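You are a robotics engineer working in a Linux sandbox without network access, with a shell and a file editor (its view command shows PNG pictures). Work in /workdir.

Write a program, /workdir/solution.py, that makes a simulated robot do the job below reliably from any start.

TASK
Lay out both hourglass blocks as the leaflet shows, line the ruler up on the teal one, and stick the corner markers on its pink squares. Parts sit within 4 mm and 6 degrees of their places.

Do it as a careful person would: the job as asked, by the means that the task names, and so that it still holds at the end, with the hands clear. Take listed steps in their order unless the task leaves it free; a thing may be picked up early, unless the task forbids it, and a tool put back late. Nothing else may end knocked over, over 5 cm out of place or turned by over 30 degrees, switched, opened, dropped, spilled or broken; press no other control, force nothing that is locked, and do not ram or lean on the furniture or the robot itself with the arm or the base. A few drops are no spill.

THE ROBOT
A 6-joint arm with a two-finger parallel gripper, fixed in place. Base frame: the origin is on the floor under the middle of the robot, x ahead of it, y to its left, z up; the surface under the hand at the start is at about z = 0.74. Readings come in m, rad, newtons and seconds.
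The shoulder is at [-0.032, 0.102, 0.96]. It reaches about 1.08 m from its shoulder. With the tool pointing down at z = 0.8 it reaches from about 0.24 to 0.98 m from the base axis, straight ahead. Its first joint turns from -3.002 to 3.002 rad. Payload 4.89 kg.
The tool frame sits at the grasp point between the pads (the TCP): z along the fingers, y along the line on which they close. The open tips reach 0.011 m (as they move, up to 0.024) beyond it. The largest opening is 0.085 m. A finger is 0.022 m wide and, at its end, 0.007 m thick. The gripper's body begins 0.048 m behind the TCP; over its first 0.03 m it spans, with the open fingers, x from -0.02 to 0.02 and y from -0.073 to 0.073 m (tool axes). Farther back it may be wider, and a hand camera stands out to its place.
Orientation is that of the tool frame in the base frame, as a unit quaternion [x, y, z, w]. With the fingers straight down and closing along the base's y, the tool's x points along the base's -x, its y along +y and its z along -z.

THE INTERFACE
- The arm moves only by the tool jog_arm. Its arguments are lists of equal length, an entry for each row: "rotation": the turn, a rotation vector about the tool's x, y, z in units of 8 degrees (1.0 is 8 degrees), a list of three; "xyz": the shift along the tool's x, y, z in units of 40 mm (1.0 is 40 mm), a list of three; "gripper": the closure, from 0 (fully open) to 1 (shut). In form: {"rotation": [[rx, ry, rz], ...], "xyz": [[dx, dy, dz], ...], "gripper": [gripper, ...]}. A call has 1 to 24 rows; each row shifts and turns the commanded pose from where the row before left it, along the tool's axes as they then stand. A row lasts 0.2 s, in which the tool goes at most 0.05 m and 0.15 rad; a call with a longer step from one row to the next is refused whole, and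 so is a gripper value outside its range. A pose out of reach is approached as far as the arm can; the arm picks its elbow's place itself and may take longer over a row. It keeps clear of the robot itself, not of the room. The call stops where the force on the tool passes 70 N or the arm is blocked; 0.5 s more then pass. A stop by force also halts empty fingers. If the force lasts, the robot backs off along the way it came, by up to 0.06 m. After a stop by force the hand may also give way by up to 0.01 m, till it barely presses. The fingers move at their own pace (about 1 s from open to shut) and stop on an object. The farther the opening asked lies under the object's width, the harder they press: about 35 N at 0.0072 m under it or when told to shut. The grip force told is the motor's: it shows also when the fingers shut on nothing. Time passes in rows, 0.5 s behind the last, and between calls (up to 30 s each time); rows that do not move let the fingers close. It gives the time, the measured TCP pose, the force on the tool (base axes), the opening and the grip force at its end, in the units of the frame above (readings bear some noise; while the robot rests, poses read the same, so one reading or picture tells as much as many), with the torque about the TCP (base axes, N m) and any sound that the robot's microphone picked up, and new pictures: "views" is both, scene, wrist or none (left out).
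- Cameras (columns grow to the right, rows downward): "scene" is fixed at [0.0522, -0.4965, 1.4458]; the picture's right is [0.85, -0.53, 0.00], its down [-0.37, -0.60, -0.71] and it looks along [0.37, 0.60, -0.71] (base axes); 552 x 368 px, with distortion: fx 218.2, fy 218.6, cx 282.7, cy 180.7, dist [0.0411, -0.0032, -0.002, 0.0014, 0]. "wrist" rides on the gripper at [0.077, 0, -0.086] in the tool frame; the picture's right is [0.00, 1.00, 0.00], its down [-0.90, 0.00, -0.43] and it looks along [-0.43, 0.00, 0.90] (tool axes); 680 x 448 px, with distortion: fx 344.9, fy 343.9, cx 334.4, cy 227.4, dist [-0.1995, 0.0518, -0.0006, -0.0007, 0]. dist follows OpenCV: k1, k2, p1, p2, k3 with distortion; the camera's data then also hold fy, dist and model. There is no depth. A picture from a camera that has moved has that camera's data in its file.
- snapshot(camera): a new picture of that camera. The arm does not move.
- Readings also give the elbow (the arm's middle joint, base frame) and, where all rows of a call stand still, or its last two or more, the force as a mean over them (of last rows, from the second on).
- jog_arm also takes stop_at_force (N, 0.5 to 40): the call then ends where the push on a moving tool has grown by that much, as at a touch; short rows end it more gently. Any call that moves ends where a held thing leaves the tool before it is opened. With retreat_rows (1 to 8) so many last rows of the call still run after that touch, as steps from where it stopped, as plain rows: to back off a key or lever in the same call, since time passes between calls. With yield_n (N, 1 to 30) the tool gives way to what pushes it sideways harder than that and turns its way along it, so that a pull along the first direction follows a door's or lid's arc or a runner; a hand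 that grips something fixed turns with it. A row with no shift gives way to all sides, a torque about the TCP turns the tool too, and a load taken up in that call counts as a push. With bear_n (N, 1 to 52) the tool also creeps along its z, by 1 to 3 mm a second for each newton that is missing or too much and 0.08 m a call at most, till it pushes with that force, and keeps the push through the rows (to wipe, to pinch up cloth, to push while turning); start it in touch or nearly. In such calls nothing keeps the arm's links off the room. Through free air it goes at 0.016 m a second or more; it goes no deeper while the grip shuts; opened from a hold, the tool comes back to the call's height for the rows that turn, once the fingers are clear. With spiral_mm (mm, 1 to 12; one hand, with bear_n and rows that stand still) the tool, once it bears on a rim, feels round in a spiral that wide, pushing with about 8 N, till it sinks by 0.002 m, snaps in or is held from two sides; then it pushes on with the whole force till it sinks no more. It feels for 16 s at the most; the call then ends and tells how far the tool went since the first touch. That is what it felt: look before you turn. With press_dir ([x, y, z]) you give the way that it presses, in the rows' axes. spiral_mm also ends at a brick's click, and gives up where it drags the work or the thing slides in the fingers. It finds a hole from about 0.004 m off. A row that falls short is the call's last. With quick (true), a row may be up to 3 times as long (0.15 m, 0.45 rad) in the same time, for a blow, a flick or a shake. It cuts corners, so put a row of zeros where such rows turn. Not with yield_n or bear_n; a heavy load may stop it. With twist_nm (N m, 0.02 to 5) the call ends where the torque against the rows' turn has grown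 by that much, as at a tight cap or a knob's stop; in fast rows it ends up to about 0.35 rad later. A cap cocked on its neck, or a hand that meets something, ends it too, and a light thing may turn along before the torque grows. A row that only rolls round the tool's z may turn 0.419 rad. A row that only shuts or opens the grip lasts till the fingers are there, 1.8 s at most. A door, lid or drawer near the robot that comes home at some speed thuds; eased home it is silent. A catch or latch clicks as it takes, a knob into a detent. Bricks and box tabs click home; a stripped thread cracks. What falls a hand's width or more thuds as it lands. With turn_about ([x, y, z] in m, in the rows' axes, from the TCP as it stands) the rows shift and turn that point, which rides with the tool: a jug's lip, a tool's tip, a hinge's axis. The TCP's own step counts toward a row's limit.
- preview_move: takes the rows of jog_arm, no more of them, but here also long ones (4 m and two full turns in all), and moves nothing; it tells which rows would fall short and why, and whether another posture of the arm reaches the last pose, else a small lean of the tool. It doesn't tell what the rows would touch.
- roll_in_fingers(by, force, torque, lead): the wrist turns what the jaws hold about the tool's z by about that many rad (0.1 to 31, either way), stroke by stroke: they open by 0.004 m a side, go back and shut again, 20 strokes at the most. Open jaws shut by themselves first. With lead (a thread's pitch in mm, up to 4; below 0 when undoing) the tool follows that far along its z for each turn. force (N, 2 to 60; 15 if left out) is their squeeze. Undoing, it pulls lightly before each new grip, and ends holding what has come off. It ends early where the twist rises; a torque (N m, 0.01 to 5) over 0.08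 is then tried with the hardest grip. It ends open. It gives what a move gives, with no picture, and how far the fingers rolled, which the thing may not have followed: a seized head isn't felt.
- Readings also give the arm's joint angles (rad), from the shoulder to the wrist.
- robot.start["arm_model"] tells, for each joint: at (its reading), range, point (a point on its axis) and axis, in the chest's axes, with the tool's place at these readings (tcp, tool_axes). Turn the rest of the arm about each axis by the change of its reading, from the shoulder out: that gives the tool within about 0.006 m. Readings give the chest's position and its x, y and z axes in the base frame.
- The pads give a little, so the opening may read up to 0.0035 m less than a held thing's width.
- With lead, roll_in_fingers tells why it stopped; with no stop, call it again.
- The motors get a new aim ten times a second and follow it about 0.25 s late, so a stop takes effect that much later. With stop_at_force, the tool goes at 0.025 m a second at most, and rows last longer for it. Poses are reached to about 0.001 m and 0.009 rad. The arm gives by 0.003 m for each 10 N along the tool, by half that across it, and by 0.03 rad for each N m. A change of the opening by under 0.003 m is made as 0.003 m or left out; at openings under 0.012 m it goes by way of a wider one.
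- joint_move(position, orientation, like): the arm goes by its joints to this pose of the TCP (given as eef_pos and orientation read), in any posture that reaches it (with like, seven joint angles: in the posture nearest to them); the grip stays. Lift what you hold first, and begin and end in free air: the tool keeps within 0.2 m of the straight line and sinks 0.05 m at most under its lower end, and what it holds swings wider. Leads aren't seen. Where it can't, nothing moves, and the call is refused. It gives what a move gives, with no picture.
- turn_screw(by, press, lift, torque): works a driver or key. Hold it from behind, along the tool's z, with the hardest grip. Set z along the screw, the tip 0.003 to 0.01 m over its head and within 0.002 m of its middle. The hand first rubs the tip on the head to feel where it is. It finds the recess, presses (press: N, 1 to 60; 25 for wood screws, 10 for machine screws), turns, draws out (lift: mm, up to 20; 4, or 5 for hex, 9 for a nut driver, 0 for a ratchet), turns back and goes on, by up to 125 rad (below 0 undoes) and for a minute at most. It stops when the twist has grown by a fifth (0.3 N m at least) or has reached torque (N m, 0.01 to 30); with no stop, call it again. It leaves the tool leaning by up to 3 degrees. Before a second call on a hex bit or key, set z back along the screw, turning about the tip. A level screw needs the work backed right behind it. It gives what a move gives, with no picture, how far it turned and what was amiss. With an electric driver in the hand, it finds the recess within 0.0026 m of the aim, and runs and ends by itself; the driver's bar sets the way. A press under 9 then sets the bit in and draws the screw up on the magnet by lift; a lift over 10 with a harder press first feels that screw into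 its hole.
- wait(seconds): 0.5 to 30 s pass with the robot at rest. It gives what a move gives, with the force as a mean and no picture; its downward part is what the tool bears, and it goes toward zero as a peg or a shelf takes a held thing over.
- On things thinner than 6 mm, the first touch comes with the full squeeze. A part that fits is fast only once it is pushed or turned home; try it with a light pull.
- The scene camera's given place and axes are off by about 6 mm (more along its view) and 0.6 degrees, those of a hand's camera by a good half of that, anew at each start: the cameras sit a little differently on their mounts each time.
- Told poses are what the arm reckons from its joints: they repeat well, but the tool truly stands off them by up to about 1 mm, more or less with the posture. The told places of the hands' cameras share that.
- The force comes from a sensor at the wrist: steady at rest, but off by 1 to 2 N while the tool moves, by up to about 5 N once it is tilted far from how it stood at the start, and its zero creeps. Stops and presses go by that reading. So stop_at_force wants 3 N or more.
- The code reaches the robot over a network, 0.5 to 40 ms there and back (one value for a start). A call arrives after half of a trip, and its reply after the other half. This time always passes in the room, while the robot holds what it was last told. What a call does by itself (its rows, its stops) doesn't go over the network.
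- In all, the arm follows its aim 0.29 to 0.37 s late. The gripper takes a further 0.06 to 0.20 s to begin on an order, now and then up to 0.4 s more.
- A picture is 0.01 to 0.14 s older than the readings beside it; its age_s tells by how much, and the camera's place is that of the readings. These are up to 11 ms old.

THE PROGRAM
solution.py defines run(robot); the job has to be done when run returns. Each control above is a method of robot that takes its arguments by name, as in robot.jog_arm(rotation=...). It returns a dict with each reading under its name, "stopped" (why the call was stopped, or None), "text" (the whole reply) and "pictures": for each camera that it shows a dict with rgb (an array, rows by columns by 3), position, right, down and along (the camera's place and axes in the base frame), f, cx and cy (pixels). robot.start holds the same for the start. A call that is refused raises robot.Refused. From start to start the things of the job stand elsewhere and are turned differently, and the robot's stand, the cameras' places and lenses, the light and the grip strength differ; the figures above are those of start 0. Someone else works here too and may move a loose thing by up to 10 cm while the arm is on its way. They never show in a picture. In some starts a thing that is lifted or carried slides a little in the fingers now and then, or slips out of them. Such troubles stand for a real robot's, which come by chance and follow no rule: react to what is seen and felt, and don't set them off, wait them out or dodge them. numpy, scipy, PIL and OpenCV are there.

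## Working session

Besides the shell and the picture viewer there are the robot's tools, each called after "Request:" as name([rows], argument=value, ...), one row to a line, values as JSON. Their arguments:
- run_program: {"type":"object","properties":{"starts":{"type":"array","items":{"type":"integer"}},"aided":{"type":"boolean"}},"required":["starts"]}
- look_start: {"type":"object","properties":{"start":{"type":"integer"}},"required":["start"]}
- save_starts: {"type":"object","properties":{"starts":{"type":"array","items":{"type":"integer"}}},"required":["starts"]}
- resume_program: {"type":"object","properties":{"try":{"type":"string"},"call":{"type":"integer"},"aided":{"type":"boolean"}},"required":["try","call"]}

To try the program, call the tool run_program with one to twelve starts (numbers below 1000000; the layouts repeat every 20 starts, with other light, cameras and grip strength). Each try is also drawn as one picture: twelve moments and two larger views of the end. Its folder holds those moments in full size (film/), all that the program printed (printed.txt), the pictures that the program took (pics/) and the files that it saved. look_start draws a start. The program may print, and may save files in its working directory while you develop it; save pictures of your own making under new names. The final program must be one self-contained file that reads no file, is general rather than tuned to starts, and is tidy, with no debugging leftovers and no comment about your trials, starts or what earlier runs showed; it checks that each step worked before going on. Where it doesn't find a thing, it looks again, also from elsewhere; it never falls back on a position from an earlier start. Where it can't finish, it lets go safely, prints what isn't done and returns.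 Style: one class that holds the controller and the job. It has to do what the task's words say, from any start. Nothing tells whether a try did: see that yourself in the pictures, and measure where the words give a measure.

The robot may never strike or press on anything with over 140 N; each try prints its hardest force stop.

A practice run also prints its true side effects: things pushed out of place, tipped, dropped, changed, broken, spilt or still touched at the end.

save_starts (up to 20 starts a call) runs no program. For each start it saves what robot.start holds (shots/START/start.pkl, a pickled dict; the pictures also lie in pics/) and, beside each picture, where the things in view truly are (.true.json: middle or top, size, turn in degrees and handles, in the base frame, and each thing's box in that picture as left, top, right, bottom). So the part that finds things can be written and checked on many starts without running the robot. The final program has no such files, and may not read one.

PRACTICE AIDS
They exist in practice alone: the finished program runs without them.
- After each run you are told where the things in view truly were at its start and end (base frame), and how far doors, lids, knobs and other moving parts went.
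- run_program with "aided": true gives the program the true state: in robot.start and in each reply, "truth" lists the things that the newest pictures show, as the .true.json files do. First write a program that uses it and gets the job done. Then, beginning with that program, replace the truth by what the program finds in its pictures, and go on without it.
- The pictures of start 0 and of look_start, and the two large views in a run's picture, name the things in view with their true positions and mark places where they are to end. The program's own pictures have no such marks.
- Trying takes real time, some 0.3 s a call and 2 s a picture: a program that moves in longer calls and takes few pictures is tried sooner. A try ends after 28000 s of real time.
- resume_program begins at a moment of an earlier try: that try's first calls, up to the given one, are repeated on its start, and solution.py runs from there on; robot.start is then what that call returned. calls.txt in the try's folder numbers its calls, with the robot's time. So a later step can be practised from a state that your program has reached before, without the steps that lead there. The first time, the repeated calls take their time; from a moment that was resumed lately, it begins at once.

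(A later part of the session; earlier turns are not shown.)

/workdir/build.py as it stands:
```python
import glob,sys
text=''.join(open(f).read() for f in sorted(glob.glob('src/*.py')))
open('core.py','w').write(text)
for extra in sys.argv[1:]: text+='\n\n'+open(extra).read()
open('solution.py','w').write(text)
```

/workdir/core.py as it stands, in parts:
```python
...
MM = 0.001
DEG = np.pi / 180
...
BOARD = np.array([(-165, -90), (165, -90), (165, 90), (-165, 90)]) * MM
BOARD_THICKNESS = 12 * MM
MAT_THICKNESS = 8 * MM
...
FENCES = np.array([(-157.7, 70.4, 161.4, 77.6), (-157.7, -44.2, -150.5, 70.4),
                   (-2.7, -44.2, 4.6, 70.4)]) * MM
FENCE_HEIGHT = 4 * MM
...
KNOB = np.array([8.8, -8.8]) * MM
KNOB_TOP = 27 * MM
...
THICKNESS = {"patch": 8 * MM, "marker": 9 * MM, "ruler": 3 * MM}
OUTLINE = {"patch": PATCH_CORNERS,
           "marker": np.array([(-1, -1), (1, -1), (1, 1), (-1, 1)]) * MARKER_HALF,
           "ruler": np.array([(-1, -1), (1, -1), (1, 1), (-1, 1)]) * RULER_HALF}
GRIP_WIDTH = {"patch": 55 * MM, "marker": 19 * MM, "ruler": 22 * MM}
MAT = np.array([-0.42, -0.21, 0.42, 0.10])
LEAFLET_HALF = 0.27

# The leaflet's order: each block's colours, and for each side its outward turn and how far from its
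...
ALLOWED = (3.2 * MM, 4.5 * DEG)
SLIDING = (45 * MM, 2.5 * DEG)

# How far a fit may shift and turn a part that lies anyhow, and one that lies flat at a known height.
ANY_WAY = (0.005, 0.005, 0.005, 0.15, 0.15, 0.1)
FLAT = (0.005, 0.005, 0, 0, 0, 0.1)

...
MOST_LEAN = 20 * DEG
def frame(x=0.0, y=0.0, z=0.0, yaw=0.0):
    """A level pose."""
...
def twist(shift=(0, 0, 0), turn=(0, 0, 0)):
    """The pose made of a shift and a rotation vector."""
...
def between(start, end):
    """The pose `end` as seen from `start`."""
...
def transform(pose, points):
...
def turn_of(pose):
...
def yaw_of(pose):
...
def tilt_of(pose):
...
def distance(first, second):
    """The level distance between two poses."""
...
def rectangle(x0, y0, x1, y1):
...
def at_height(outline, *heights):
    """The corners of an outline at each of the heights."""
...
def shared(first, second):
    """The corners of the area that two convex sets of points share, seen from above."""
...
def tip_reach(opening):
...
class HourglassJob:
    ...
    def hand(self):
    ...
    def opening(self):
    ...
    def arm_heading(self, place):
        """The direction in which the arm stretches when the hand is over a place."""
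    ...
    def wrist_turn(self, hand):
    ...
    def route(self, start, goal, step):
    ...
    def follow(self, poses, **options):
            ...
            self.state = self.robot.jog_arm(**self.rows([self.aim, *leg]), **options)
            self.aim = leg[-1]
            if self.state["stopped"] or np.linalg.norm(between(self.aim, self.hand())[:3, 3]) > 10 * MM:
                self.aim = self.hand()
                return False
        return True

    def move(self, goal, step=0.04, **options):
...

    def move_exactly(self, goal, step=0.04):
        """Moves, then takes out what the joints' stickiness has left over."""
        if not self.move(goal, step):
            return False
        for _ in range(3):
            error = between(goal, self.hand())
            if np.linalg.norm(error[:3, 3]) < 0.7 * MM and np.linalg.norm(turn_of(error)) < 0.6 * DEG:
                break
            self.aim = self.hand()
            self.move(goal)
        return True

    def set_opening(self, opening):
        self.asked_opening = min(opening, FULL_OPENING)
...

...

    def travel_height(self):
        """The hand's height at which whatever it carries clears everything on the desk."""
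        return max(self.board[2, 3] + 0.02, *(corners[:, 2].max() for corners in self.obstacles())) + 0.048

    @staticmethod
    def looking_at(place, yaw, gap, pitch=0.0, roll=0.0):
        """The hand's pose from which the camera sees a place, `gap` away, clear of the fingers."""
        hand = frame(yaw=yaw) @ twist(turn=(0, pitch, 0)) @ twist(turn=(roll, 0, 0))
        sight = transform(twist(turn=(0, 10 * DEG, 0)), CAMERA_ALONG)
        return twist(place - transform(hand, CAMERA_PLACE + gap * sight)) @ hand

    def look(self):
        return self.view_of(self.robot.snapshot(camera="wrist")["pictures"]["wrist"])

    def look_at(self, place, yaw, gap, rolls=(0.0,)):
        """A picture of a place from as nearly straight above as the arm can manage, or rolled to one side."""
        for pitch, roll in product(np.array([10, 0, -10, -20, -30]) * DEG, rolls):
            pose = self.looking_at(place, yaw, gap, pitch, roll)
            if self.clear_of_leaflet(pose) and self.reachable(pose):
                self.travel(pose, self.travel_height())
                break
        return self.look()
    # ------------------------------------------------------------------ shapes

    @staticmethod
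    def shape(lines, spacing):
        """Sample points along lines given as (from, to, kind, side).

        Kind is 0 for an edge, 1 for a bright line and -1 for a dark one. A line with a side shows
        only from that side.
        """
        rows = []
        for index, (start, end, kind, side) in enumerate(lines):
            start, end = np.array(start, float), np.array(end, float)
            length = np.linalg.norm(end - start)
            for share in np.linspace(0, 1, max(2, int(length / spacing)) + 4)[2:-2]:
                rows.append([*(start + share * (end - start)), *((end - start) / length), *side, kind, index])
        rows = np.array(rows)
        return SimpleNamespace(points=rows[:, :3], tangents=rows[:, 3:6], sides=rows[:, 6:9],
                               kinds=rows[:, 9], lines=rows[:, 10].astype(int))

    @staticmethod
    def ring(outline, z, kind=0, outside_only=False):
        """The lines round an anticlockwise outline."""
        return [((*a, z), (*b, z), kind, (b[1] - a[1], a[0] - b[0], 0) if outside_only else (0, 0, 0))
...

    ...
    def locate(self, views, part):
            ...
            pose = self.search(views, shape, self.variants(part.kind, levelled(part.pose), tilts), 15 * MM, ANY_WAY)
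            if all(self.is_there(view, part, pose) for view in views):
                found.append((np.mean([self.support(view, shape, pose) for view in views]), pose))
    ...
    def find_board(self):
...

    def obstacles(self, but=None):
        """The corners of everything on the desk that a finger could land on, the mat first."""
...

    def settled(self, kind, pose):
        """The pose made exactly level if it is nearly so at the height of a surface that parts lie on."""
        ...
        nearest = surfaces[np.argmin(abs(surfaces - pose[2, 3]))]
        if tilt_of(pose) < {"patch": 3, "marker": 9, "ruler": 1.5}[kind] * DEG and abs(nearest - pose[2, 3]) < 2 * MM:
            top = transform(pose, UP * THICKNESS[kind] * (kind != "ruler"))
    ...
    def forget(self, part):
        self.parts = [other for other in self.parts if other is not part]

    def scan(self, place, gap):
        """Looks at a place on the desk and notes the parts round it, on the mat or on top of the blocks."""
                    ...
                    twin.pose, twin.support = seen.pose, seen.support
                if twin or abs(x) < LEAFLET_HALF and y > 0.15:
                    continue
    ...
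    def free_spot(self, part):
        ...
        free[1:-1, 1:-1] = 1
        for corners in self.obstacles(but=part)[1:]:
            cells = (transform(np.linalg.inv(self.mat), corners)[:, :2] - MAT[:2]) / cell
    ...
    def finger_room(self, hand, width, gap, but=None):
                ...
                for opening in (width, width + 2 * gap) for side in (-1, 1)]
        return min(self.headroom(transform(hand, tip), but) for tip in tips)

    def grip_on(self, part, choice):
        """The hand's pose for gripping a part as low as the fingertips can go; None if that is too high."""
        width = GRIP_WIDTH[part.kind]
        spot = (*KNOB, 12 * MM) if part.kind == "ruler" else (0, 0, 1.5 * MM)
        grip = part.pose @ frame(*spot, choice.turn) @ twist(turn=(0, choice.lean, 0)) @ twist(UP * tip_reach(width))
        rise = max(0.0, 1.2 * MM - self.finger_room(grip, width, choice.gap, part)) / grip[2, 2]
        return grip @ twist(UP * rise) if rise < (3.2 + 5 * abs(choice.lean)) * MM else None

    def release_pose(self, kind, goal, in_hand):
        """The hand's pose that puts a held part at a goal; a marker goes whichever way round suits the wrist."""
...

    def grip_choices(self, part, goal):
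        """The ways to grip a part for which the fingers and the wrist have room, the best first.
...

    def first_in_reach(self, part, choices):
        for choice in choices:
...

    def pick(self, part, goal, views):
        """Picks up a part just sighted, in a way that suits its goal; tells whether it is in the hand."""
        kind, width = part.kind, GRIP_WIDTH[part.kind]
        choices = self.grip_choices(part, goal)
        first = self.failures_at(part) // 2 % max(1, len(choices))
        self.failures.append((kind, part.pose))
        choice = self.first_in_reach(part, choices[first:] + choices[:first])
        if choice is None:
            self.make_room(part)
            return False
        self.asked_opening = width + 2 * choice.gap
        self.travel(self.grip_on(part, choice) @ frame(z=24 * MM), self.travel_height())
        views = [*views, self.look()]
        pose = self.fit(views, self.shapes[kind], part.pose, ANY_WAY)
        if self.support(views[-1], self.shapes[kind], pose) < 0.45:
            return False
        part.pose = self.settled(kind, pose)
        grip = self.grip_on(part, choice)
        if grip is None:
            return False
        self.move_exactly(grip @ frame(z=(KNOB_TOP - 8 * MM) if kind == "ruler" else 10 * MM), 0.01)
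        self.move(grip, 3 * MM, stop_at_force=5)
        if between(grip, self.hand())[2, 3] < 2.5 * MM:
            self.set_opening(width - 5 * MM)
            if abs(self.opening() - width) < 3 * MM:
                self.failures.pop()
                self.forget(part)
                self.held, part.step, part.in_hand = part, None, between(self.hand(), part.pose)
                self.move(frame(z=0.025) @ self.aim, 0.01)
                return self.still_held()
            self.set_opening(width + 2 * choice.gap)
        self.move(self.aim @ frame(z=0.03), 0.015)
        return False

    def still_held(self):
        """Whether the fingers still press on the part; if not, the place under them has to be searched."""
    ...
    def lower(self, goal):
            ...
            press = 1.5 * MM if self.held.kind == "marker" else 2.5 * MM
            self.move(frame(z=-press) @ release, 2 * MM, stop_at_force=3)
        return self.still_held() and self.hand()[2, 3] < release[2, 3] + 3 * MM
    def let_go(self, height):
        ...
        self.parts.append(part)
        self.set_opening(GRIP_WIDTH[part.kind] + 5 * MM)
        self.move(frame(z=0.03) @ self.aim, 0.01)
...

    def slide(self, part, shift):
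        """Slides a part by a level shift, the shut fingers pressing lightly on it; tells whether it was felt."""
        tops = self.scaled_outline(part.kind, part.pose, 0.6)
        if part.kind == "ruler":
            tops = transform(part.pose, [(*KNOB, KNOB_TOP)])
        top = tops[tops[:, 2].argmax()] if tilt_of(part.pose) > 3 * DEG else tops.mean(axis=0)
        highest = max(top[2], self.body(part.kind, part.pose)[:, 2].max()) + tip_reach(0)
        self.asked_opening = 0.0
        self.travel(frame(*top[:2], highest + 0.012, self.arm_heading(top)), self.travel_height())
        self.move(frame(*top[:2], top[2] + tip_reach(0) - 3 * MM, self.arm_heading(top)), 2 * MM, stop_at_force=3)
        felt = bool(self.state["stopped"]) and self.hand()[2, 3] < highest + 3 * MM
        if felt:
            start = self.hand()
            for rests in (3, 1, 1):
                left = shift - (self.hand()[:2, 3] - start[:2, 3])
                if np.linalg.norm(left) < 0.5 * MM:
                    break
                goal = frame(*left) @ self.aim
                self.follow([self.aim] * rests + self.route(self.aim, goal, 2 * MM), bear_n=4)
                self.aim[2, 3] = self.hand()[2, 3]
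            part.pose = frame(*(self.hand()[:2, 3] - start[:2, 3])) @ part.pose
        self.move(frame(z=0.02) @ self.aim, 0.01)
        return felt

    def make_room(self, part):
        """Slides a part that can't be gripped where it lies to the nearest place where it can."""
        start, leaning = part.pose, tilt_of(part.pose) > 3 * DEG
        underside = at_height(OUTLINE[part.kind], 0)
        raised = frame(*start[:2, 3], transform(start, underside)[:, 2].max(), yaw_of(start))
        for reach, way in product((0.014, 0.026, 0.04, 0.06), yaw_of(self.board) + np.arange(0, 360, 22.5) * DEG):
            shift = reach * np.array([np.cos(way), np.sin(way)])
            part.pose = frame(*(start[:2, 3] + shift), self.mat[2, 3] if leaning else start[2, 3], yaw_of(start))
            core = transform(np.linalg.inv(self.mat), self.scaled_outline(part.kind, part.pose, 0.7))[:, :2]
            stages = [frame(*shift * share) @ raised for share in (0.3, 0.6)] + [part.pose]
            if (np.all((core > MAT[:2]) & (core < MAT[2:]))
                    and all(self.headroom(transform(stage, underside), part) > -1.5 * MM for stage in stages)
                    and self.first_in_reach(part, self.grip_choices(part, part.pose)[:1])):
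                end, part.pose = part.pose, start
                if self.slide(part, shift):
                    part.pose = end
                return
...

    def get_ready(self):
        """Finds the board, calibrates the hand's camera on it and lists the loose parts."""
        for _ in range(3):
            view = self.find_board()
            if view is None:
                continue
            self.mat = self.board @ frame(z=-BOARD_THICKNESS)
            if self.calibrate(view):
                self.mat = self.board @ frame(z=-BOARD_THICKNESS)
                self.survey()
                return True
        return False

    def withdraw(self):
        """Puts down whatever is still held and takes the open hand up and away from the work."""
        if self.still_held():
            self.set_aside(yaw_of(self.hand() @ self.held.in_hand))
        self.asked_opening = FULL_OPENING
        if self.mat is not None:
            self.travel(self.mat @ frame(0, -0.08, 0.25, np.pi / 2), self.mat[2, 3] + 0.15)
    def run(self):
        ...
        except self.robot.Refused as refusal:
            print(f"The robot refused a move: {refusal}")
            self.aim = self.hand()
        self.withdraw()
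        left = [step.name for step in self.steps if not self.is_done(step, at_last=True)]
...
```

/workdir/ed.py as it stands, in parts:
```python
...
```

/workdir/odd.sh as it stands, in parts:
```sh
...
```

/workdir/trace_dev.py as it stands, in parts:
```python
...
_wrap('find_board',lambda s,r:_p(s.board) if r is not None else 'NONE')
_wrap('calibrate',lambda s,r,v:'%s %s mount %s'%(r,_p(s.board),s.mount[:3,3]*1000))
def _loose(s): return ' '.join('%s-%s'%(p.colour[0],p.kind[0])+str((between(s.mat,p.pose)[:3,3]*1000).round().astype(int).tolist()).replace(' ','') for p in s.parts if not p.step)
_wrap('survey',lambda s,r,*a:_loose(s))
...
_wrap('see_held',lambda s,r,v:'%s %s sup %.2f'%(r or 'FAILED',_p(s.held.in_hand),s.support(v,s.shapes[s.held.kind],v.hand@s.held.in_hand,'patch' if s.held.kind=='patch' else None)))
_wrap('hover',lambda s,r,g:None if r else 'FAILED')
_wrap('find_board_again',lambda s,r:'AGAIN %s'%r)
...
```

```bash
cd /workdir && cat > tmp/t2.py <<'E'
import pickle,glob,numpy as np
for d in sorted(glob.glob('runs/009_*')+glob.glob('runs/01*')):
    try: st,L=pickle.load(open(d+'/log.pkl','rb'))
    except Exception as e: print(d,'no log'); continue
    last={}
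    for i,(k,kw,o) in enumerate(L):
        for t in o.get('truth') or []:
            if 'board' in t['name'] or 'leaflet' in t['name']:
                c=np.array(t['centre'][:2]+[t['yaw']])
                if t['name'] in last and np.abs((c-last[t['name']])*(1,1,.001)).max()>0.003: print(d,i+1,k,t['name'],last[t['name']],c,o.get('time'),o.get('eef_pos'))
                last[t['name']]=c
E
python3 tmp/t2.py; sed -n '/#29[0-9]/,/#32[0-9]/p' runs/009_start0/printed.txt | cut -c1-150 | head -20
```

```text
runs/009_start0 no log
runs/009_start1 no log
runs/009_start2 no log
runs/009_start3 no log
runs/013_start1 285 jog_arm hourglass blocks leaflet [  0.645   0.461 -54.   ] [  0.649   0.461 -53.   ] 13.5 [0.9441, 0.2129, 0.8888]
 397 #290 see_held True (-12.4 -0.2 -35.9 y44.9 t0.2) sup 0.78
 404 #295 put_down dz 0.5
 408 #298 inspect 4:-0.3,0.6,-0.2 5:-0.3,-0.6,-0.1 6:0.3,0.9,0.1 7:-0.1,0.5,0.4 8:0.0,1.7,0.4 B(573.7 322.4 760.1 y-45.3 t0.0)
 410 #301 sight pink ruler (627.6 261.5 768.8 y-44.9 t0.1)
 421 #308 pick True (627.6 261.3 768.1 y-44.9 t0.0) w 21.6 in hand (-0.3 12.9 -36.2 y-45.0 t0.3)
 422 #310 see_held True (0.2 11.2 -35.3 y-45.0 t0.5) sup 0.90
 422 #310 board_in BOARD SEARCH none
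 425 #313 board_in BOARD SEARCH none
 426 #316 board_in BOARD SEARCH none
 428 #319 find_board_again AGAIN True
 441 #324 put_down dz 0.9
```

```bash
cd /workdir && grep -n -B3 -A3 "BOARD SEARCH" runs/009_start2/printed.txt | cut -c1-170 | head -20; for d in runs/00[2-8]*; do grep -il "board" $d/printed.txt; done; cat runs/008_start0/printed.txt | head -12 | cut -c1-170; python3 - <<'E'
import pickle,glob,numpy as np
for f in sorted(glob.glob('/workdir/runs/005_*/pics.pkl')):
    st,P=pickle.load(open(f,'rb')); out=[]
    for r,s in P:
        for t in s['truth']:
            if 'layout' in t['name']: out.append((*t['centre'][:2],t['yaw']))
    print(f[14:26],sorted(set(out),key=out.index),[out.count(x) for x in sorted(set(out),key=out.index)])
E
```

```text
106- 495 #409 sight white marker (268.0 439.2 748.8 y-27.3 t9.9)
107- 505 #417 pick True (266.6 438.6 747.4 y-27.8 t0.0) w 19.1 in hand (-0.5 -0.3 -26.3 y-90.1 t0.1)
108- 509 #419 see_held True (-0.3 -0.3 -26.3 y-0.1 t0.1) sup 0.91
109: 509 #419 board_in BOARD SEARCH none
110- 513 #422 find_board_again AGAIN True
111- 528 #429 put_down dz 0.0
112- 531 #432 inspect 4:-0.3,0.3,-0.1 5:-1.2,0.0,0.1 6:-0.7,-0.3,-0.1 7:0.0,-0.2,0.1 8:0.1,0.2,0.1 9:0.1,-0.6,0.1 10:-0.1,0.6,-0.1 B(635.8 261.2 759.4 y-44.0 t0.0)
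runs/003_start0/printed.txt
runs/006_start0/printed.txt
runs/007_start0/printed.txt
runs/008_start0/printed.txt
   3 #3 find_board (570.0 320.2 760.7 y-45.4 t0.0)
  20 #13 calibrate True (573.7 321.8 760.0 y-45.3 t0.0) mount [-3.3  0.9  1.8]
  33 #22 survey w-p[-222, 19] w-p[257, -143] t-p[-213, -161] w-p[86, -180] n-p[-49, -205] w-m[-257, -60] w-p[396, -171] p-r[334, 37] t-p[-317, 20] n-p[-396, -176] w-m[-37
  38 #25 sight navy patch (394.6 210.2 750.0 y-69.5 t3.3)
  51 #35 pick True (394.8 210.5 748.0 y-69.5 t0.0) w 55.2 in hand (0.1 -1.0 -21.9 y-0.1 t0.2)
  56 #37 see_held True (-0.0 -0.2 -22.0 y-0.3 t0.5) sup 0.90
  64 #43 put_down dz 0.2
  65 #46 inspect 0:13.3,-4.1,0.1 B(573.5 321.9 760.0 y-45.2 t0.0)
  74 #51 slide [-6.4 12.3]
  76 #54 inspect 0:-0.4,-0.4,-0.0 B(573.4 321.6 760.0 y-45.2 t0.0)
  77 #57 sight white patch (429.9 493.6 749.1 y44.7 t0.8)
  87 #65 pick True (429.9 493.6 748.0 y44.7 t0.0) w 55.2 in hand (-0.5 0.0 -22.3 y-0.1 t0.3)
005_start101 [(0.498, 0.254, -46.0)] [10]
005_start102 [(0.636, 0.26, -44.0)] [10]
005_start103 [(0.68, 0.286, -45.0)] [10]
005_start104 [(0.644, 0.251, -45.0)] [10]
005_start105 [(0.538, 0.216, -45.0)] [10]
005_start106 [(0.573, 0.18, -45.0)] [10]
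005_start107 [(0.538, 0.357, -45.0)] [10]
005_start108 [(0.569, 0.254, -44.0)] [10]
005_start109 [(0.529, 0.156, -45.0)] [10]
005_start110 [(0.68, 0.286, -45.0)] [10]grep: runs/002_start1/printed.txt: No such file or directory
```

```bash
cd /workdir && grep -i "board" runs/003_start0/printed.txt runs/006_start0/printed.txt runs/007_start0/printed.txt | cut -c1-200 | head -20; ls runs/004_start0 runs/003_start0 runs/002_start1; cat runs/004_start0/printed.txt | head; cat runs/002_start1/calls.txt | head -20 | cut -c1-150; cat runs/004_start0/calls.txt | head -30 | cut -c1-120
```

```text
runs/003_start0/printed.txt:{'name': 'gridded layout board', 'centre': [0.573, 0.322, 0.756], 'size': [0.33, 0.18, 0.016], 'yaw': -45.0, 'tilt': 0, 'foot_top_z': [0.748, 0.764]}
runs/003_start0/printed.txt:{'name': 'brown project board', 'centre': [0.535, 0.283, 0.744], 'size': [0.84, 0.31, 0.008], 'yaw': -45.0, 'tilt': 0, 'foot_top_z': [0.74, 0.748]}
runs/006_start0/printed.txt:board [573.7 321.8 760. ] [ 0. -0.] yaw -45.3
runs/006_start0/printed.txt:{'stopped': None, 'text': 'would fall short: row 6, 7, 8, 9, 10 (row 6: joint 3 at its end (1 is at the shoulder); short by 0.011 m and 0.017 rad; no clear posture reaches 
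runs/006_start0/printed.txt:{'stopped': None, 'text': "would fall short: row 20, 21, 22, 23 (row 20: the arm would meet the robot's body; short by 0.02 m and 0.07 rad; no clear posture reaches the las
runs/006_start0/printed.txt:{'stopped': None, 'text': 'every row is in reach', 'every row is in reach': '', 'truth': [{'name': 'gridded layout board', 'centre': [0.573, 0.322, 0.756], 'size': [0.33, 0
runs/006_start0/printed.txt:{'stopped': None, 'text': 'every row is in reach', 'every row is in reach': '', 'truth': [{'name': 'gridded layout board', 'centre': [0.573, 0.322, 0.756], 'size': [0.33, 0
runs/006_start0/printed.txt:  board d (sup 0.93) [-0.1 -0.8 -0. ] [-0. -0.] yaw 0.0
runs/006_start0/printed.txt:  board d (sup 0.92) [-0.2  0.3 -0. ] [-0. -0.] yaw -0.0
runs/006_start0/printed.txt:  board d (sup 0.93) [-0.1 -0.1 -0. ] [-0. -0.] yaw 0.0
runs/006_start0/printed.txt:  board d (sup 0.91) [ 0.2  0.2 -0. ] [-0. -0.] yaw -0.0
runs/006_start0/printed.txt:  board d (sup 0.93) [-0.1 -0.2  0. ] [-0. -0.] yaw 0.0
runs/007_start0/printed.txt:   3 #3 find_board (569.9 320.0 760.6 y-45.3 t0.0)
runs/002_start1:
pics

runs/003_start0:
calls.txt
film
film.png
pics
pics.pkl
printed.txt
solution.py

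runs/004_start0:
calls.txt
film
film.png
pics
pics.pkl
printed.txt
solution.py
dict_keys(['stopped', 'text', 'time', 'eef_pos', 'orientation', 'ft_force', 'wrist_torque', 'grip_width', 'finger_force', 'joint angles', 'elbow', 'chest position', 'chest axes', 'truth', 'pictures', 'arm_model'])
go [0.3709 0.4611 1.05  ] err [-0.3 -0.1  0.8] [ 0.   -0.11  0.  ] None [-0.3, -0.5, -0.5] 0.0851 0.1 1.0
go [0.5589 0.3079 0.876 ] err [ 0.1 -0.9 -1.4] [-0.06 -0.15 -0.13] None [0.1, -0.4, 0.3] 0.0851 0.2 3.2
time: 3.2
eef_pos: [0.559, 0.307, 0.8746]
orientation: [-0.384, 0.924, 0.001, 0.001]
ft_force: [0.1, -0.4, 0.3]
wrist_torque: [0.06, 0.0, 0.0]
grip_width: 0.0851
finger_force: 0.2
1 1.0 s jog_arm
2 3.2 s jog_arm
3 4.2 s wait
4 5.2 s wait
5 6.0 s jog_arm
6 6.8 s jog_arm
7 7.6 s jog_arm
8 8.4 s jog_arm
9 9.2 s jog_arm
10 10.0 s jog_arm
11 10.8 s jog_arm
12 11.6 s jog_arm
13 12.4 s jog_arm
14 13.2 s jog_arm
15 14.0 s jog_arm
16 14.8 s jog_arm
17 15.6 s jog_arm
18 17.0 s jog_arm
19 17.8 s jog_arm
20 19.1 s jog_arm
21 19.9 s jog_arm
22 21.3 s jog_arm
23 22.1 s jog_arm
24 23.5 s jog_arm
25 24.3 s jog_arm
26 25.7 s jog_arm
27 26.5 s jog_arm
28 27.9 s jog_arm
29 28.7 s jog_arm
30 28.7 s snapshotcat: runs/002_start1/calls.txt: No such file or directory
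```

```bash
cd /workdir && python3 - <<'E'
import pickle,glob,numpy as np
for f in ['runs/003_start0/pics.pkl','runs/004_start0/pics.pkl']:
    D=pickle.load(open(f,'rb'))
    P=D[1] if isinstance(D,tuple) else D
    def walk(x,out):
        if isinstance(x,dict):
            if x.get('truth'):
                for t in x['truth']:
                    if 'layout' in t['name']: out.append((x.get('time'),x.get('eef_pos'),t['centre'],t['yaw']))
            else:
                for v in x.values(): walk(v,out)
        elif isinstance(x,(list,tuple)):
            for v in x: walk(v,out)
    out=[]; walk(D,out); print(f)
    for o in out: print('  ',o)
E
grep -n "go " runs/004_start0/printed.txt | head -20 | cut -c1-120
```

```text
runs/003_start0/pics.pkl
   (None, None, [0.573, 0.322, 0.756], -45.0)
   (None, None, [0.573, 0.322, 0.756], -45.0)
   (None, None, [0.573, 0.322, 0.756], -45.0)
   (None, None, [0.573, 0.322, 0.756], -45.0)
   (None, None, [0.573, 0.322, 0.756], -45.0)
   (None, None, [0.573, 0.322, 0.756], -45.0)
   (None, None, [0.573, 0.322, 0.756], -45.0)
   (None, None, [0.573, 0.322, 0.756], -45.0)
   (None, None, [0.573, 0.322, 0.756], -45.0)
   (None, None, [0.573, 0.322, 0.756], -45.0)
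   (None, None, [0.573, 0.322, 0.756], -45.0)
   (None, None, [0.573, 0.322, 0.756], -45.0)
runs/004_start0/pics.pkl
   (29.9, [0.5817, 0.3309, 0.8692], [0.573, 0.322, 0.756], -45.0)
   (None, None, [0.573, 0.322, 0.756], -45.0)
   (31.7, [0.6147, 0.3629, 0.8723], [0.573, 0.322, 0.756], -45.0)
   (None, None, [0.573, 0.322, 0.756], -45.0)
   (34.8, [0.5571, 0.3566, 0.8817], [0.573, 0.322, 0.756], -45.0)
   (None, None, [0.573, 0.322, 0.756], -45.0)
   (39.6, [0.6072, 0.3063, 0.8807], [0.573, 0.322, 0.756], -45.0)
   (None, None, [0.573, 0.322, 0.756], -45.0)
   (42.8, [0.5661, 0.3789, 0.8737], [0.573, 0.322, 0.756], -45.0)
   (None, None, [0.573, 0.322, 0.756], -45.0)
   (45.0, [0.6304, 0.3152, 0.8733], [0.573, 0.322, 0.756], -45.0)
   (None, None, [0.573, 0.322, 0.756], -45.0)
   (49.6, [0.5166, 0.3372, 0.8934], [0.573, 0.322, 0.756], -45.0)
   (None, None, [0.573, 0.322, 0.756], -45.0)
   (54.0, [0.5424, 0.2912, 0.8979], [0.573, 0.322, 0.756], -45.0)
   (None, None, [0.573, 0.322, 0.756], -45.0)
   (55.8, [0.5725, 0.3214, 0.98], [0.573, 0.322, 0.756], -45.0)
   (None, None, [0.573, 0.322, 0.756], -45.0)
   (103.4, [0.3878, 0.5831, 0.7912], [0.595, 0.276, 0.756], -45.0)
   (None, None, [0.595, 0.276, 0.756], -45.0)
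   (108.2, [0.3339, 0.3829, 0.7911], [0.595, 0.276, 0.756], -45.0)
   (None, None, [0.595, 0.276, 0.756], -45.0)
   (112.4, [0.3739, 0.4858, 0.7917], [0.595, 0.276, 0.756], -45.0)
   (None, None, [0.595, 0.276, 0.756], -45.0)
2:go [0.3709 0.4611 1.05  ] err [-0.3 -0.1  0.8] [ 0.   -0.11  0.  ] None [-0.3, -0.5, -0.5] 0.0851 0.1 1.0
3:go [0.5589 0.3079 0.876 ] err [ 0.1 -0.9 -1.4] [-0.06 -0.15 -0.13] None [0.1, -0.4, 0.3] 0.0851 0.2 3.2
20:go [0.5589 0.3079 0.876 ] err [-0.1  0.2  0.2] [-0.19  0.17 -0.03] None [-0.1, 0.1, -0.4] 0.0851 0.1 7.6
21:go [0.5589 0.3079 0.876 ] err [0.5 0.4 0.1] [-0.19  0.17 -0.03] None [0.1, 0.1, -0.7] 0.0851 0.1 8.4
22:go [0.5589 0.3079 0.876 ] err [-0.3 -0.6  0.2] [ 0.32  0.13 -0.03] None [0.1, 0.0, -0.3] 0.0851 0.1 9.2
31:go [0.5871 0.2796 0.876 ] err [ 0.4 -0.3 -0.7] [-0.38 -0.28 -0.03] None [0.0, 0.0, -0.2] 0.0851 0.0 17.0
32:go [0.5871 0.2796 0.876 ] err [-0.7  0.2  0.6] [ 0.32  0.13 -0.03] None [-0.3, 0.2, -0.2] 0.0851 0.0 17.8
33:go [0.6154 0.3079 0.876 ] err [ 0.2  0.1 -0.3] [-0.27 -0.24 -0.03] None [-0.3, 0.0, -0.1] 0.0851 0.0 19.1
34:go [0.6154 0.3079 0.876 ] err [ 0.4 -0.2 -0.2] [ 0.27  0.24 -0.03] None [-0.5, -0.1, -0.6] 0.0851 0.0 19.9
35:go [0.6154 0.3079 0.916 ] err [-0.  -0.1  0. ] [-0.27 -0.24 -0.03] None [-0.2, -0.4, -0.5] 0.0851 0.1 21.3
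36:go [0.6154 0.3079 0.916 ] err [ 0.1 -0.1 -0.1] [0.42 0.18 0.48] None [-0.1, 0.1, -0.5] 0.0851 0.0 22.1
37:go [0.5871 0.3361 0.916 ] err [-0.2 -0.   1. ] [-0.27 -0.24 -0.03] None [0.1, -0.6, -0.3] 0.0851 0.2 23.5
38:go [0.5871 0.3361 0.916 ] err [ 0.2  0.1 -0.3] [-0.24  0.27 -0.13] None [-0.2, -0.2, 0.1] 0.0851 0.2 24.3
39:go [0.5589 0.3079 0.916 ] err [-0.4 -0.1 -0.4] [ 0.26 -0.02 -0.13] None [-0.1, 0.4, -0.2] 0.0851 0.0 25.7
40:go [0.5589 0.3079 0.916 ] err [-0.5 -0.1  0.5] [ 0.26 -0.02 -0.13] None [0.1, 0.1, -0.4] 0.0851 0.0 26.5
41:go [0.5589 0.3079 0.876 ] err [ 0.6 -0.3 -0.3] [-0.15  0.06  0.44] None [-0.1, 0.1, -0.1] 0.0851 0.0 27.9
42:go [0.5589 0.3079 0.876 ] err [-0.3  0.2 -0.1] [-0.19  0.17 -0.03] None [-0.1, 0.4, 0.1] 0.0851 0.0 28.7
44:go [0.5818 0.3308 0.8687] err [-0.1  0.1  0.5] [ 0.18 -0.42 -0.18] None [-0.2, 0.2, 0.2] 0.0851 0.1 29.9
46:go [0.6145 0.3635 0.8729] err [ 0.2 -0.6 -0.6] [-0.13  0.18 -0.22] None [0.8, 0.5, -1.1] 0.0851 0.1 31.7
48:go [0.5572 0.356  0.8813] err [-0.1  0.6  0.4] [0.26 0.21 0.23] None [0.5, -0.1, 0.4] 0.0851 0.1 34.8
```

```bash
cd /workdir && cp -r src tmp/src_v2 && cat > tmp/e1.py <<'E'
import sys; sys.path.insert(0,'/workdir')
from ed import *
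# ---- arm
sub('src/b_init.py','''            self.aim = leg[-1]
            if self.state["stopped"] or np.linalg.norm(between(self.aim, self.hand())[:3, 3]) > 10 * MM:
                self.aim = self.hand()
                return False
''','''            self.aim = self.hand() if self.state["stopped"] else leg[-1]
            if self.state["stopped"] or np.linalg.norm(between(self.aim, self.hand())[:3, 3]) > 10 * MM:
                return False
''')
cut('src/b_init.py','    def move_exactly','    def set_opening','''    def move_exactly(self, goal, step=0.04):
        """Moves, then takes out what the joints' stickiness has left over; tells whether the hand is there."""
        arrived = self.move(goal, step)
        for _ in range(3):
            error = between(self.hand(), goal)
            if not arrived or np.linalg.norm(error[:3, 3]) < 0.7 * MM and np.linalg.norm(turn_of(error)) < 0.6 * DEG:
                break
            arrived = self.move(self.aim @ error)
        return arrived and distance(self.hand(), goal) < 2.5 * MM

''')
sub('src/b_init.py','''        return max(self.board[2, 3] + 0.02, *(corners[:, 2].max() for corners in self.obstacles())) + 0.048''',
'''        tops = [corners[:, 2].max() for corners in self.obstacles(self.parts)]
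        return max(self.board[2, 3] + 0.02, *tops) + 0.048''')
# ---- constants
sub('src/a_head.py','''MAT = np.array([-0.42, -0.21, 0.42, 0.10])
''','''MAT = np.array([-0.42, -0.21, 0.42, 0.10])
DESK_FRONT = -0.245
''')
# ---- world
cut('src/d_world.py','    def obstacles','    def settled','''    def others(self, part):
        return [other for other in self.parts if other is not part]

    def obstacles(self, parts):
        """The corners of the mat, the board and the given parts, on all of which a finger could land."""
        fixed = [transform(self.mat, at_height(rectangle(*MAT), 0)), transform(self.board, at_height(BOARD, 0))]
        fixed += [transform(self.board, at_height(rectangle(*fence), FENCE_HEIGHT)) for fence in FENCES]
        return (fixed + [self.body(part.kind, part.pose) for part in parts]
                + [self.cover(part.kind, part.pose) for part in parts if part.kind == "ruler"])

    def headroom(self, face, parts):
        """The least height of a flat face above the desk and above all that lies under it."""
        slope = np.linalg.lstsq(face[:, :2] - face[0, :2], face[:, 2] - face[0, 2], rcond=None)[0]
        heights = [face[0, 2] + (shared(face, other) - face[0, :2]) @ slope - other[:, 2].max()
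                   for other in self.obstacles(parts)]
        return np.concatenate([face[:, 2] - (self.mat[2, 3] - MAT_THICKNESS), *heights]).min()

    def is_sunk(self, kind, pose):
        """Whether a pose reaches into the desk, the boards or a laid part, as that of a printed shape does."""
        core = transform(pose, at_height(OUTLINE[kind] / 2, 0))
        return self.headroom(core, [part for part in self.parts if part.step]) < -4.5 * MM

''')
sub('src/d_world.py','''        if tilt_of(pose) < {"patch": 3, "marker": 9, "ruler": 1.5}[kind] * DEG and abs(nearest - pose[2, 3]) < 2 * MM:''',
'''        if tilt_of(pose) < LEVEL[kind] and abs(nearest - pose[2, 3]) < 2.5 * MM:''')
sub('src/a_head.py','''SLIDING = (45 * MM, 2.5 * DEG)
''','''SLIDING = (45 * MM, 2.5 * DEG)

# Up to which tilt in the pictures a part counts as lying level.
LEVEL = {"patch": 5.5 * DEG, "marker": 11 * DEG, "ruler": 1.8 * DEG}
''')
sub('src/d_world.py','''        self.parts = [other for other in self.parts if other is not part]

    def scan''','''        self.parts = self.others(part)

    def scan''')
sub('src/d_world.py','''                if twin or abs(x) < LEAFLET_HALF and y > 0.15:''','''                if twin or y < DESK_FRONT - 0.01 or abs(x) < LEAFLET_HALF and y > 0.15:''')
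sub('src/d_world.py','self.obstacles(but=part)[1:]','self.obstacles(self.others(part))[1:]')
sub('src/c_vision.py','''            if all(self.is_there(view, part, pose) for view in views):''','''            if all(self.is_there(view, part, pose) for view in views) and not self.is_sunk(part.kind, pose):''')
# ---- hand
sub('src/e_hand.py','''        return min(self.headroom(transform(hand, tip), but) for tip in tips)''','''        return min(self.headroom(transform(hand, tip), self.others(but)) for tip in tips)''')
cut('src/e_hand.py','    def grip_on','    def release_pose','''    def grip_on(self, part, choice):
        """The hand's pose for gripping a part as low as the fingertips can go; None if that is too high."""
        spot = (*KNOB, 12 * MM) if part.kind == "ruler" else (0, 0, 1.5 * MM)
        grip = (part.pose @ frame(*spot, choice.turn) @ twist((choice.offset, 0, 0), (0, choice.lean, 0))
                @ frame(z=tip_reach(choice.width)))
        rise = max(0.0, 1.2 * MM - self.finger_room(grip, choice.width, choice.gap, part)) / grip[2, 2]
        return grip @ frame(z=rise) if rise < (3.2 + 5 * abs(choice.lean)) * MM else None

''')
cut('src/e_hand.py','    def grip_choices','    def first_in_reach','''    @staticmethod
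    def grip_angles(part):
        """The turns and leans of the hand at which it can grip a part, each with the width gripped.

        The hand may lean about the closing line, to stand upright on a leaning part or to gain reach.
        A steeply leaning marker can also be taken level across its slope, by the corners if need be.
        """
        turns = np.linspace(0, 2 * np.pi, {"patch": 2, "marker": 4, "ruler": 8}[part.kind], endpoint=False)
        grips = [(turn, GRIP_WIDTH[part.kind]) for turn in turns]
        if part.kind == "marker" and tilt_of(part.pose) > MOST_LEAN:
            uphill = np.arctan2(part.pose[2, 1], part.pose[2, 0])
            grips += [(uphill + turn, GRIP_WIDTH["marker"] * (abs(np.cos(uphill)) + abs(np.sin(uphill))))
                      for turn in (0, np.pi)]
        angles = []
        for turn, width in grips:
            slope = (part.pose @ frame(yaw=turn))[2]
            upright = np.arctan2(slope[0], slope[2])
            leans = [lean for lean in upright + np.array([0, -15, 15]) * DEG if abs(lean) > 4 * DEG]
            angles += [(turn, lean, width) for lean in [0.0] * (turn in turns) + leans]
        return angles

    def grip_choices(self, part, goal):
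        """The ways to grip a part for which the fingers and the wrist have room, the best first."""
        squeezes = [(8, 0), (5, 0), (3, 0)] + [(4, -7), (4, 7)] * (part.kind == "marker")
        choices = []
        for turn, lean, width in self.grip_angles(part):
            for gap, offset in np.array(squeezes) * MM:
                choice = SimpleNamespace(turn=turn, lean=lean, width=width, gap=gap, offset=offset)
                grip = self.grip_on(part, choice)
                if grip is not None and self.suits_arm(grip):
                    release = self.release_pose(part.kind, goal, between(grip, part.pose))
                    cramped = 8 * MM - gap + abs(offset) + width - GRIP_WIDTH[part.kind]
                    choice.cost = ((self.wrist_turn(grip) ** 2 + self.wrist_turn(release) ** 2) / 5
                                   + 20 * (not self.suits_arm(release)) + cramped / (3 * MM)
                                   + 10 * abs(lean) + 12 * abs(grip[2, 1]))
                    choices.append(choice)
                    break
        return sorted(choices, key=lambda choice: choice.cost)

''')
cut('src/e_hand.py','    def pick','    def still_held','''    def pick(self, part, goal, views):
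        """Picks up a part just sighted, in a way that suits its goal; tells whether it is in the hand."""
        kind, shape = part.kind, self.shapes[part.kind]
        choices = self.grip_choices(part, goal)
        first = self.failures_at(part) // 2 % max(1, len(choices))
        self.failures.append((kind, part.pose))
        choice = self.first_in_reach(part, choices[first:] + choices[:first])
        if choice is None:
            self.make_room(part)
            return False
        self.asked_opening = choice.width + 2 * choice.gap
        self.travel(self.grip_on(part, choice) @ frame(z=24 * MM), self.travel_height())
        views = [*views, self.look()]
        pose = self.fit(views, shape, part.pose, ANY_WAY)
        if self.support(views[-1], shape, pose) < 0.45:
            return False
        part.pose = self.settled(kind, pose)
        grip, above = self.grip_on(part, choice), KNOB_TOP - 8 * MM if kind == "ruler" else 10 * MM
        if grip is None or not self.move_exactly(grip @ frame(z=above), 0.01):
            return False
        self.move(self.aim @ frame(z=-above), 3 * MM, stop_at_force=5)
        if between(grip, self.hand())[2, 3] < 2.5 * MM:
            self.set_opening(GRIP_WIDTH[kind] - 5 * MM)
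            if GRIP_WIDTH[kind] - 3 * MM < self.opening() < choice.width + 3 * MM:
                self.failures.pop()
                self.forget(part)
                self.held, part.step, part.in_hand = part, None, between(self.hand(), part.pose)
                self.move(frame(z=0.025) @ self.aim, 0.01)
                return self.still_held()
            self.set_opening(choice.width + 2 * choice.gap)
        self.move(self.aim @ frame(z=0.03), 0.015)
        return False

''')
sub('src/e_hand.py','''            self.move(frame(z=-press) @ release, 2 * MM, stop_at_force=3)''','''            self.move(frame(z=-11 * MM - press) @ self.aim, 2 * MM, stop_at_force=3)''')
sub('src/e_hand.py','''        self.set_opening(GRIP_WIDTH[part.kind] + 5 * MM)''','''        self.set_opening(self.opening() + 5 * MM)''')
cut('src/e_hand.py','    def slide',None,'''    def slide(self, part, shift):
        """Slides a part by a level shift, the shut fingers pressing lightly on it; tells whether that went well.

        A patch that leans on the mat's edge is first pressed flat by its raised end.
        """
        tops = self.scaled_outline(part.kind, part.pose, 0.6)
        top = transform(part.pose, (*KNOB, KNOB_TOP)) if part.kind == "ruler" else tops.mean(axis=0)
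        highest = max(top[2], self.body(part.kind, part.pose)[:, 2].max())
        if part.kind == "patch" and tilt_of(part.pose) > LEVEL["patch"]:
            top = np.append(tops[tops[:, 2].argmax(), :2], self.mat[2, 3] + THICKNESS["patch"])
        touch = frame(*top[:2], top[2] + tip_reach(0), self.arm_heading(top))
        above = frame(z=highest - top[2] + 12 * MM) @ touch
        if not self.reachable(above, touch, frame(*shift) @ touch):
            return False
        self.asked_opening = 0.0
        self.travel(above, self.travel_height())
        self.move(frame(z=-3 * MM) @ touch, 2 * MM, stop_at_force=3)
        start, pressing = self.hand(), bool(self.state["stopped"]) and self.hand()[2, 3] < touch[2, 3] + 3 * MM
        for rests in (3, 1, 1):
            left = shift - (self.hand()[:2, 3] - start[:2, 3])
            if not pressing or np.linalg.norm(left) < 0.5 * MM:
                break
            self.follow([self.aim] * rests + self.route(self.aim, frame(*left) @ self.aim, 2 * MM), bear_n=4)
            self.aim[2, 3] = self.hand()[2, 3]
            pressing = not self.state["stopped"]
        part.pose = frame(*(self.hand()[:2, 3] - start[:2, 3])) @ part.pose
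        self.move(frame(z=0.025) @ self.aim, 0.01)
        return pressing

    def make_room(self, part):
        """Slides a part that can't be gripped where it lies to the nearest place where it can."""
        start, leaning = part.pose, tilt_of(part.pose) > LEVEL[part.kind]
        if leaning and part.kind != "patch":
            return
        flat = frame(*start[:2, 3], self.mat[2, 3] if leaning else start[2, 3], yaw_of(start))
        on_desk = flat[2, 3] < self.mat[2, 3] - MAT_THICKNESS / 2
        ground = np.array([MAT[0] - 0.1, DESK_FRONT, MAT[2] + 0.1, MAT[3] + 0.03]) if on_desk else MAT
        underside = at_height(OUTLINE[part.kind] * 0.95, 0)
        for reach, way in product((0.014, 0.026, 0.04, 0.06), yaw_of(self.mat) + np.arange(0, 360, 22.5) * DEG):
            shift = reach * np.array([np.cos(way), np.sin(way)])
            stages = [frame(*shift * share) @ flat for share in (0.3, 0.6, 1.0)]
            part.pose = stages[-1]
            core = transform(np.linalg.inv(self.mat), self.scaled_outline(part.kind, part.pose, 0.7))[:, :2]
            if (np.all((core > ground[:2]) & (core < ground[2:]))
                    and all(self.headroom(transform(s, underside), self.others(part)) > -1.5 * MM for s in stages)
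                    and self.first_in_reach(part, self.grip_choices(part, part.pose)[:1])):
                part.pose = start
                if self.slide(part, shift):
                    part.pose = stages[-1]
                return
        part.pose = start
''')
cut('src/f_job.py','    def get_ready','    def withdraw','''    def get_ready(self):
        """Finds the board, calibrates the hand's camera on it and lists the loose parts.

        The mat's place follows from the board's in the first picture, before anyone can have shifted that.
        """
        first_view = None
        for _ in range(3):
            view = self.find_board()
            if view is not None and first_view is None:
                first_view, self.mat = view, self.board @ frame(z=-BOARD_THICKNESS)
            if view is not None and self.calibrate(view):
                guess = frame(*self.mat[:2, 3], self.board[2, 3], yaw_of(self.mat))
                board = self.fit([first_view], self.shapes["board"], guess, FLAT, (10, 6, 4, 2, 2))
                self.mat = board @ frame(z=-BOARD_THICKNESS)
                self.survey()
                return True
        return False

''')
sub('src/f_job.py','''            print(f"The robot refused a move: {refusal}")
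            self.aim = self.hand()
''','''            print(f"The robot refused a move: {refusal}")
''')
E
python3 tmp/e1.py && python3 build.py trace_dev.py && python3 -m pyflakes core.py 2>/dev/null; grep -n "obstacles(\|headroom(" src/*.py | cut -c1-150
```

```text
src/b_init.py:126:        tops = [corners[:, 2].max() for corners in self.obstacles(self.parts)]
src/d_world.py:101:    def obstacles(self, parts):
src/d_world.py:108:    def headroom(self, face, parts):
src/d_world.py:112:                   for other in self.obstacles(parts)]
src/d_world.py:118:        return self.headroom(core, [part for part in self.parts if part.step]) < -4.5 * MM
src/d_world.py:195:        for corners in self.obstacles(self.others(part))[1:]:
src/e_hand.py:8:        return min(self.headroom(transform(hand, tip), self.others(but)) for tip in tips)
src/e_hand.py:239:                    and all(self.headroom(transform(s, underside), self.others(part)) > -1.5 * MM for s in stages)
```

```bash
cd /workdir && python3 - <<'E'
from ed import *
sub('trace_dev.py',"_wrap('hover'","""_wrap('follow',lambda s,r,*a:('MISS %s'%((s.hand()[:3,3]-s.aim[:3,3])*1000)) if np.linalg.norm(s.hand()[:3,3]-s.aim[:3,3])>0.0035 else None)
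_wrap('first_in_reach',lambda s,r,p,c:None if r is None or (r.lean==0 and r.gap>0.007) else 'CHOICE turn %.0f lean %.0f gap %.0f off %.0f w %.0f'%(r.turn/DEG,r.lean/DEG,r.gap/MM,r.offset/MM,r.width/MM))
_wrap('hover'""")
sub('trace_dev.py',"'%s %s mount %s'%(r,_p(s.board),s.mount[:3,3]*1000))","'%s %s mount %s'%(r,_p(s.board),s.mount[:3,3]*1000))\n_wrap('get_ready',lambda s,r:'mat '+_p(s.mat))")
sub('odd.sh','FAILED|','FAILED|MISS |CHOICE|')
E
python3 build.py trace_dev.py
```

```text
(no output)
```

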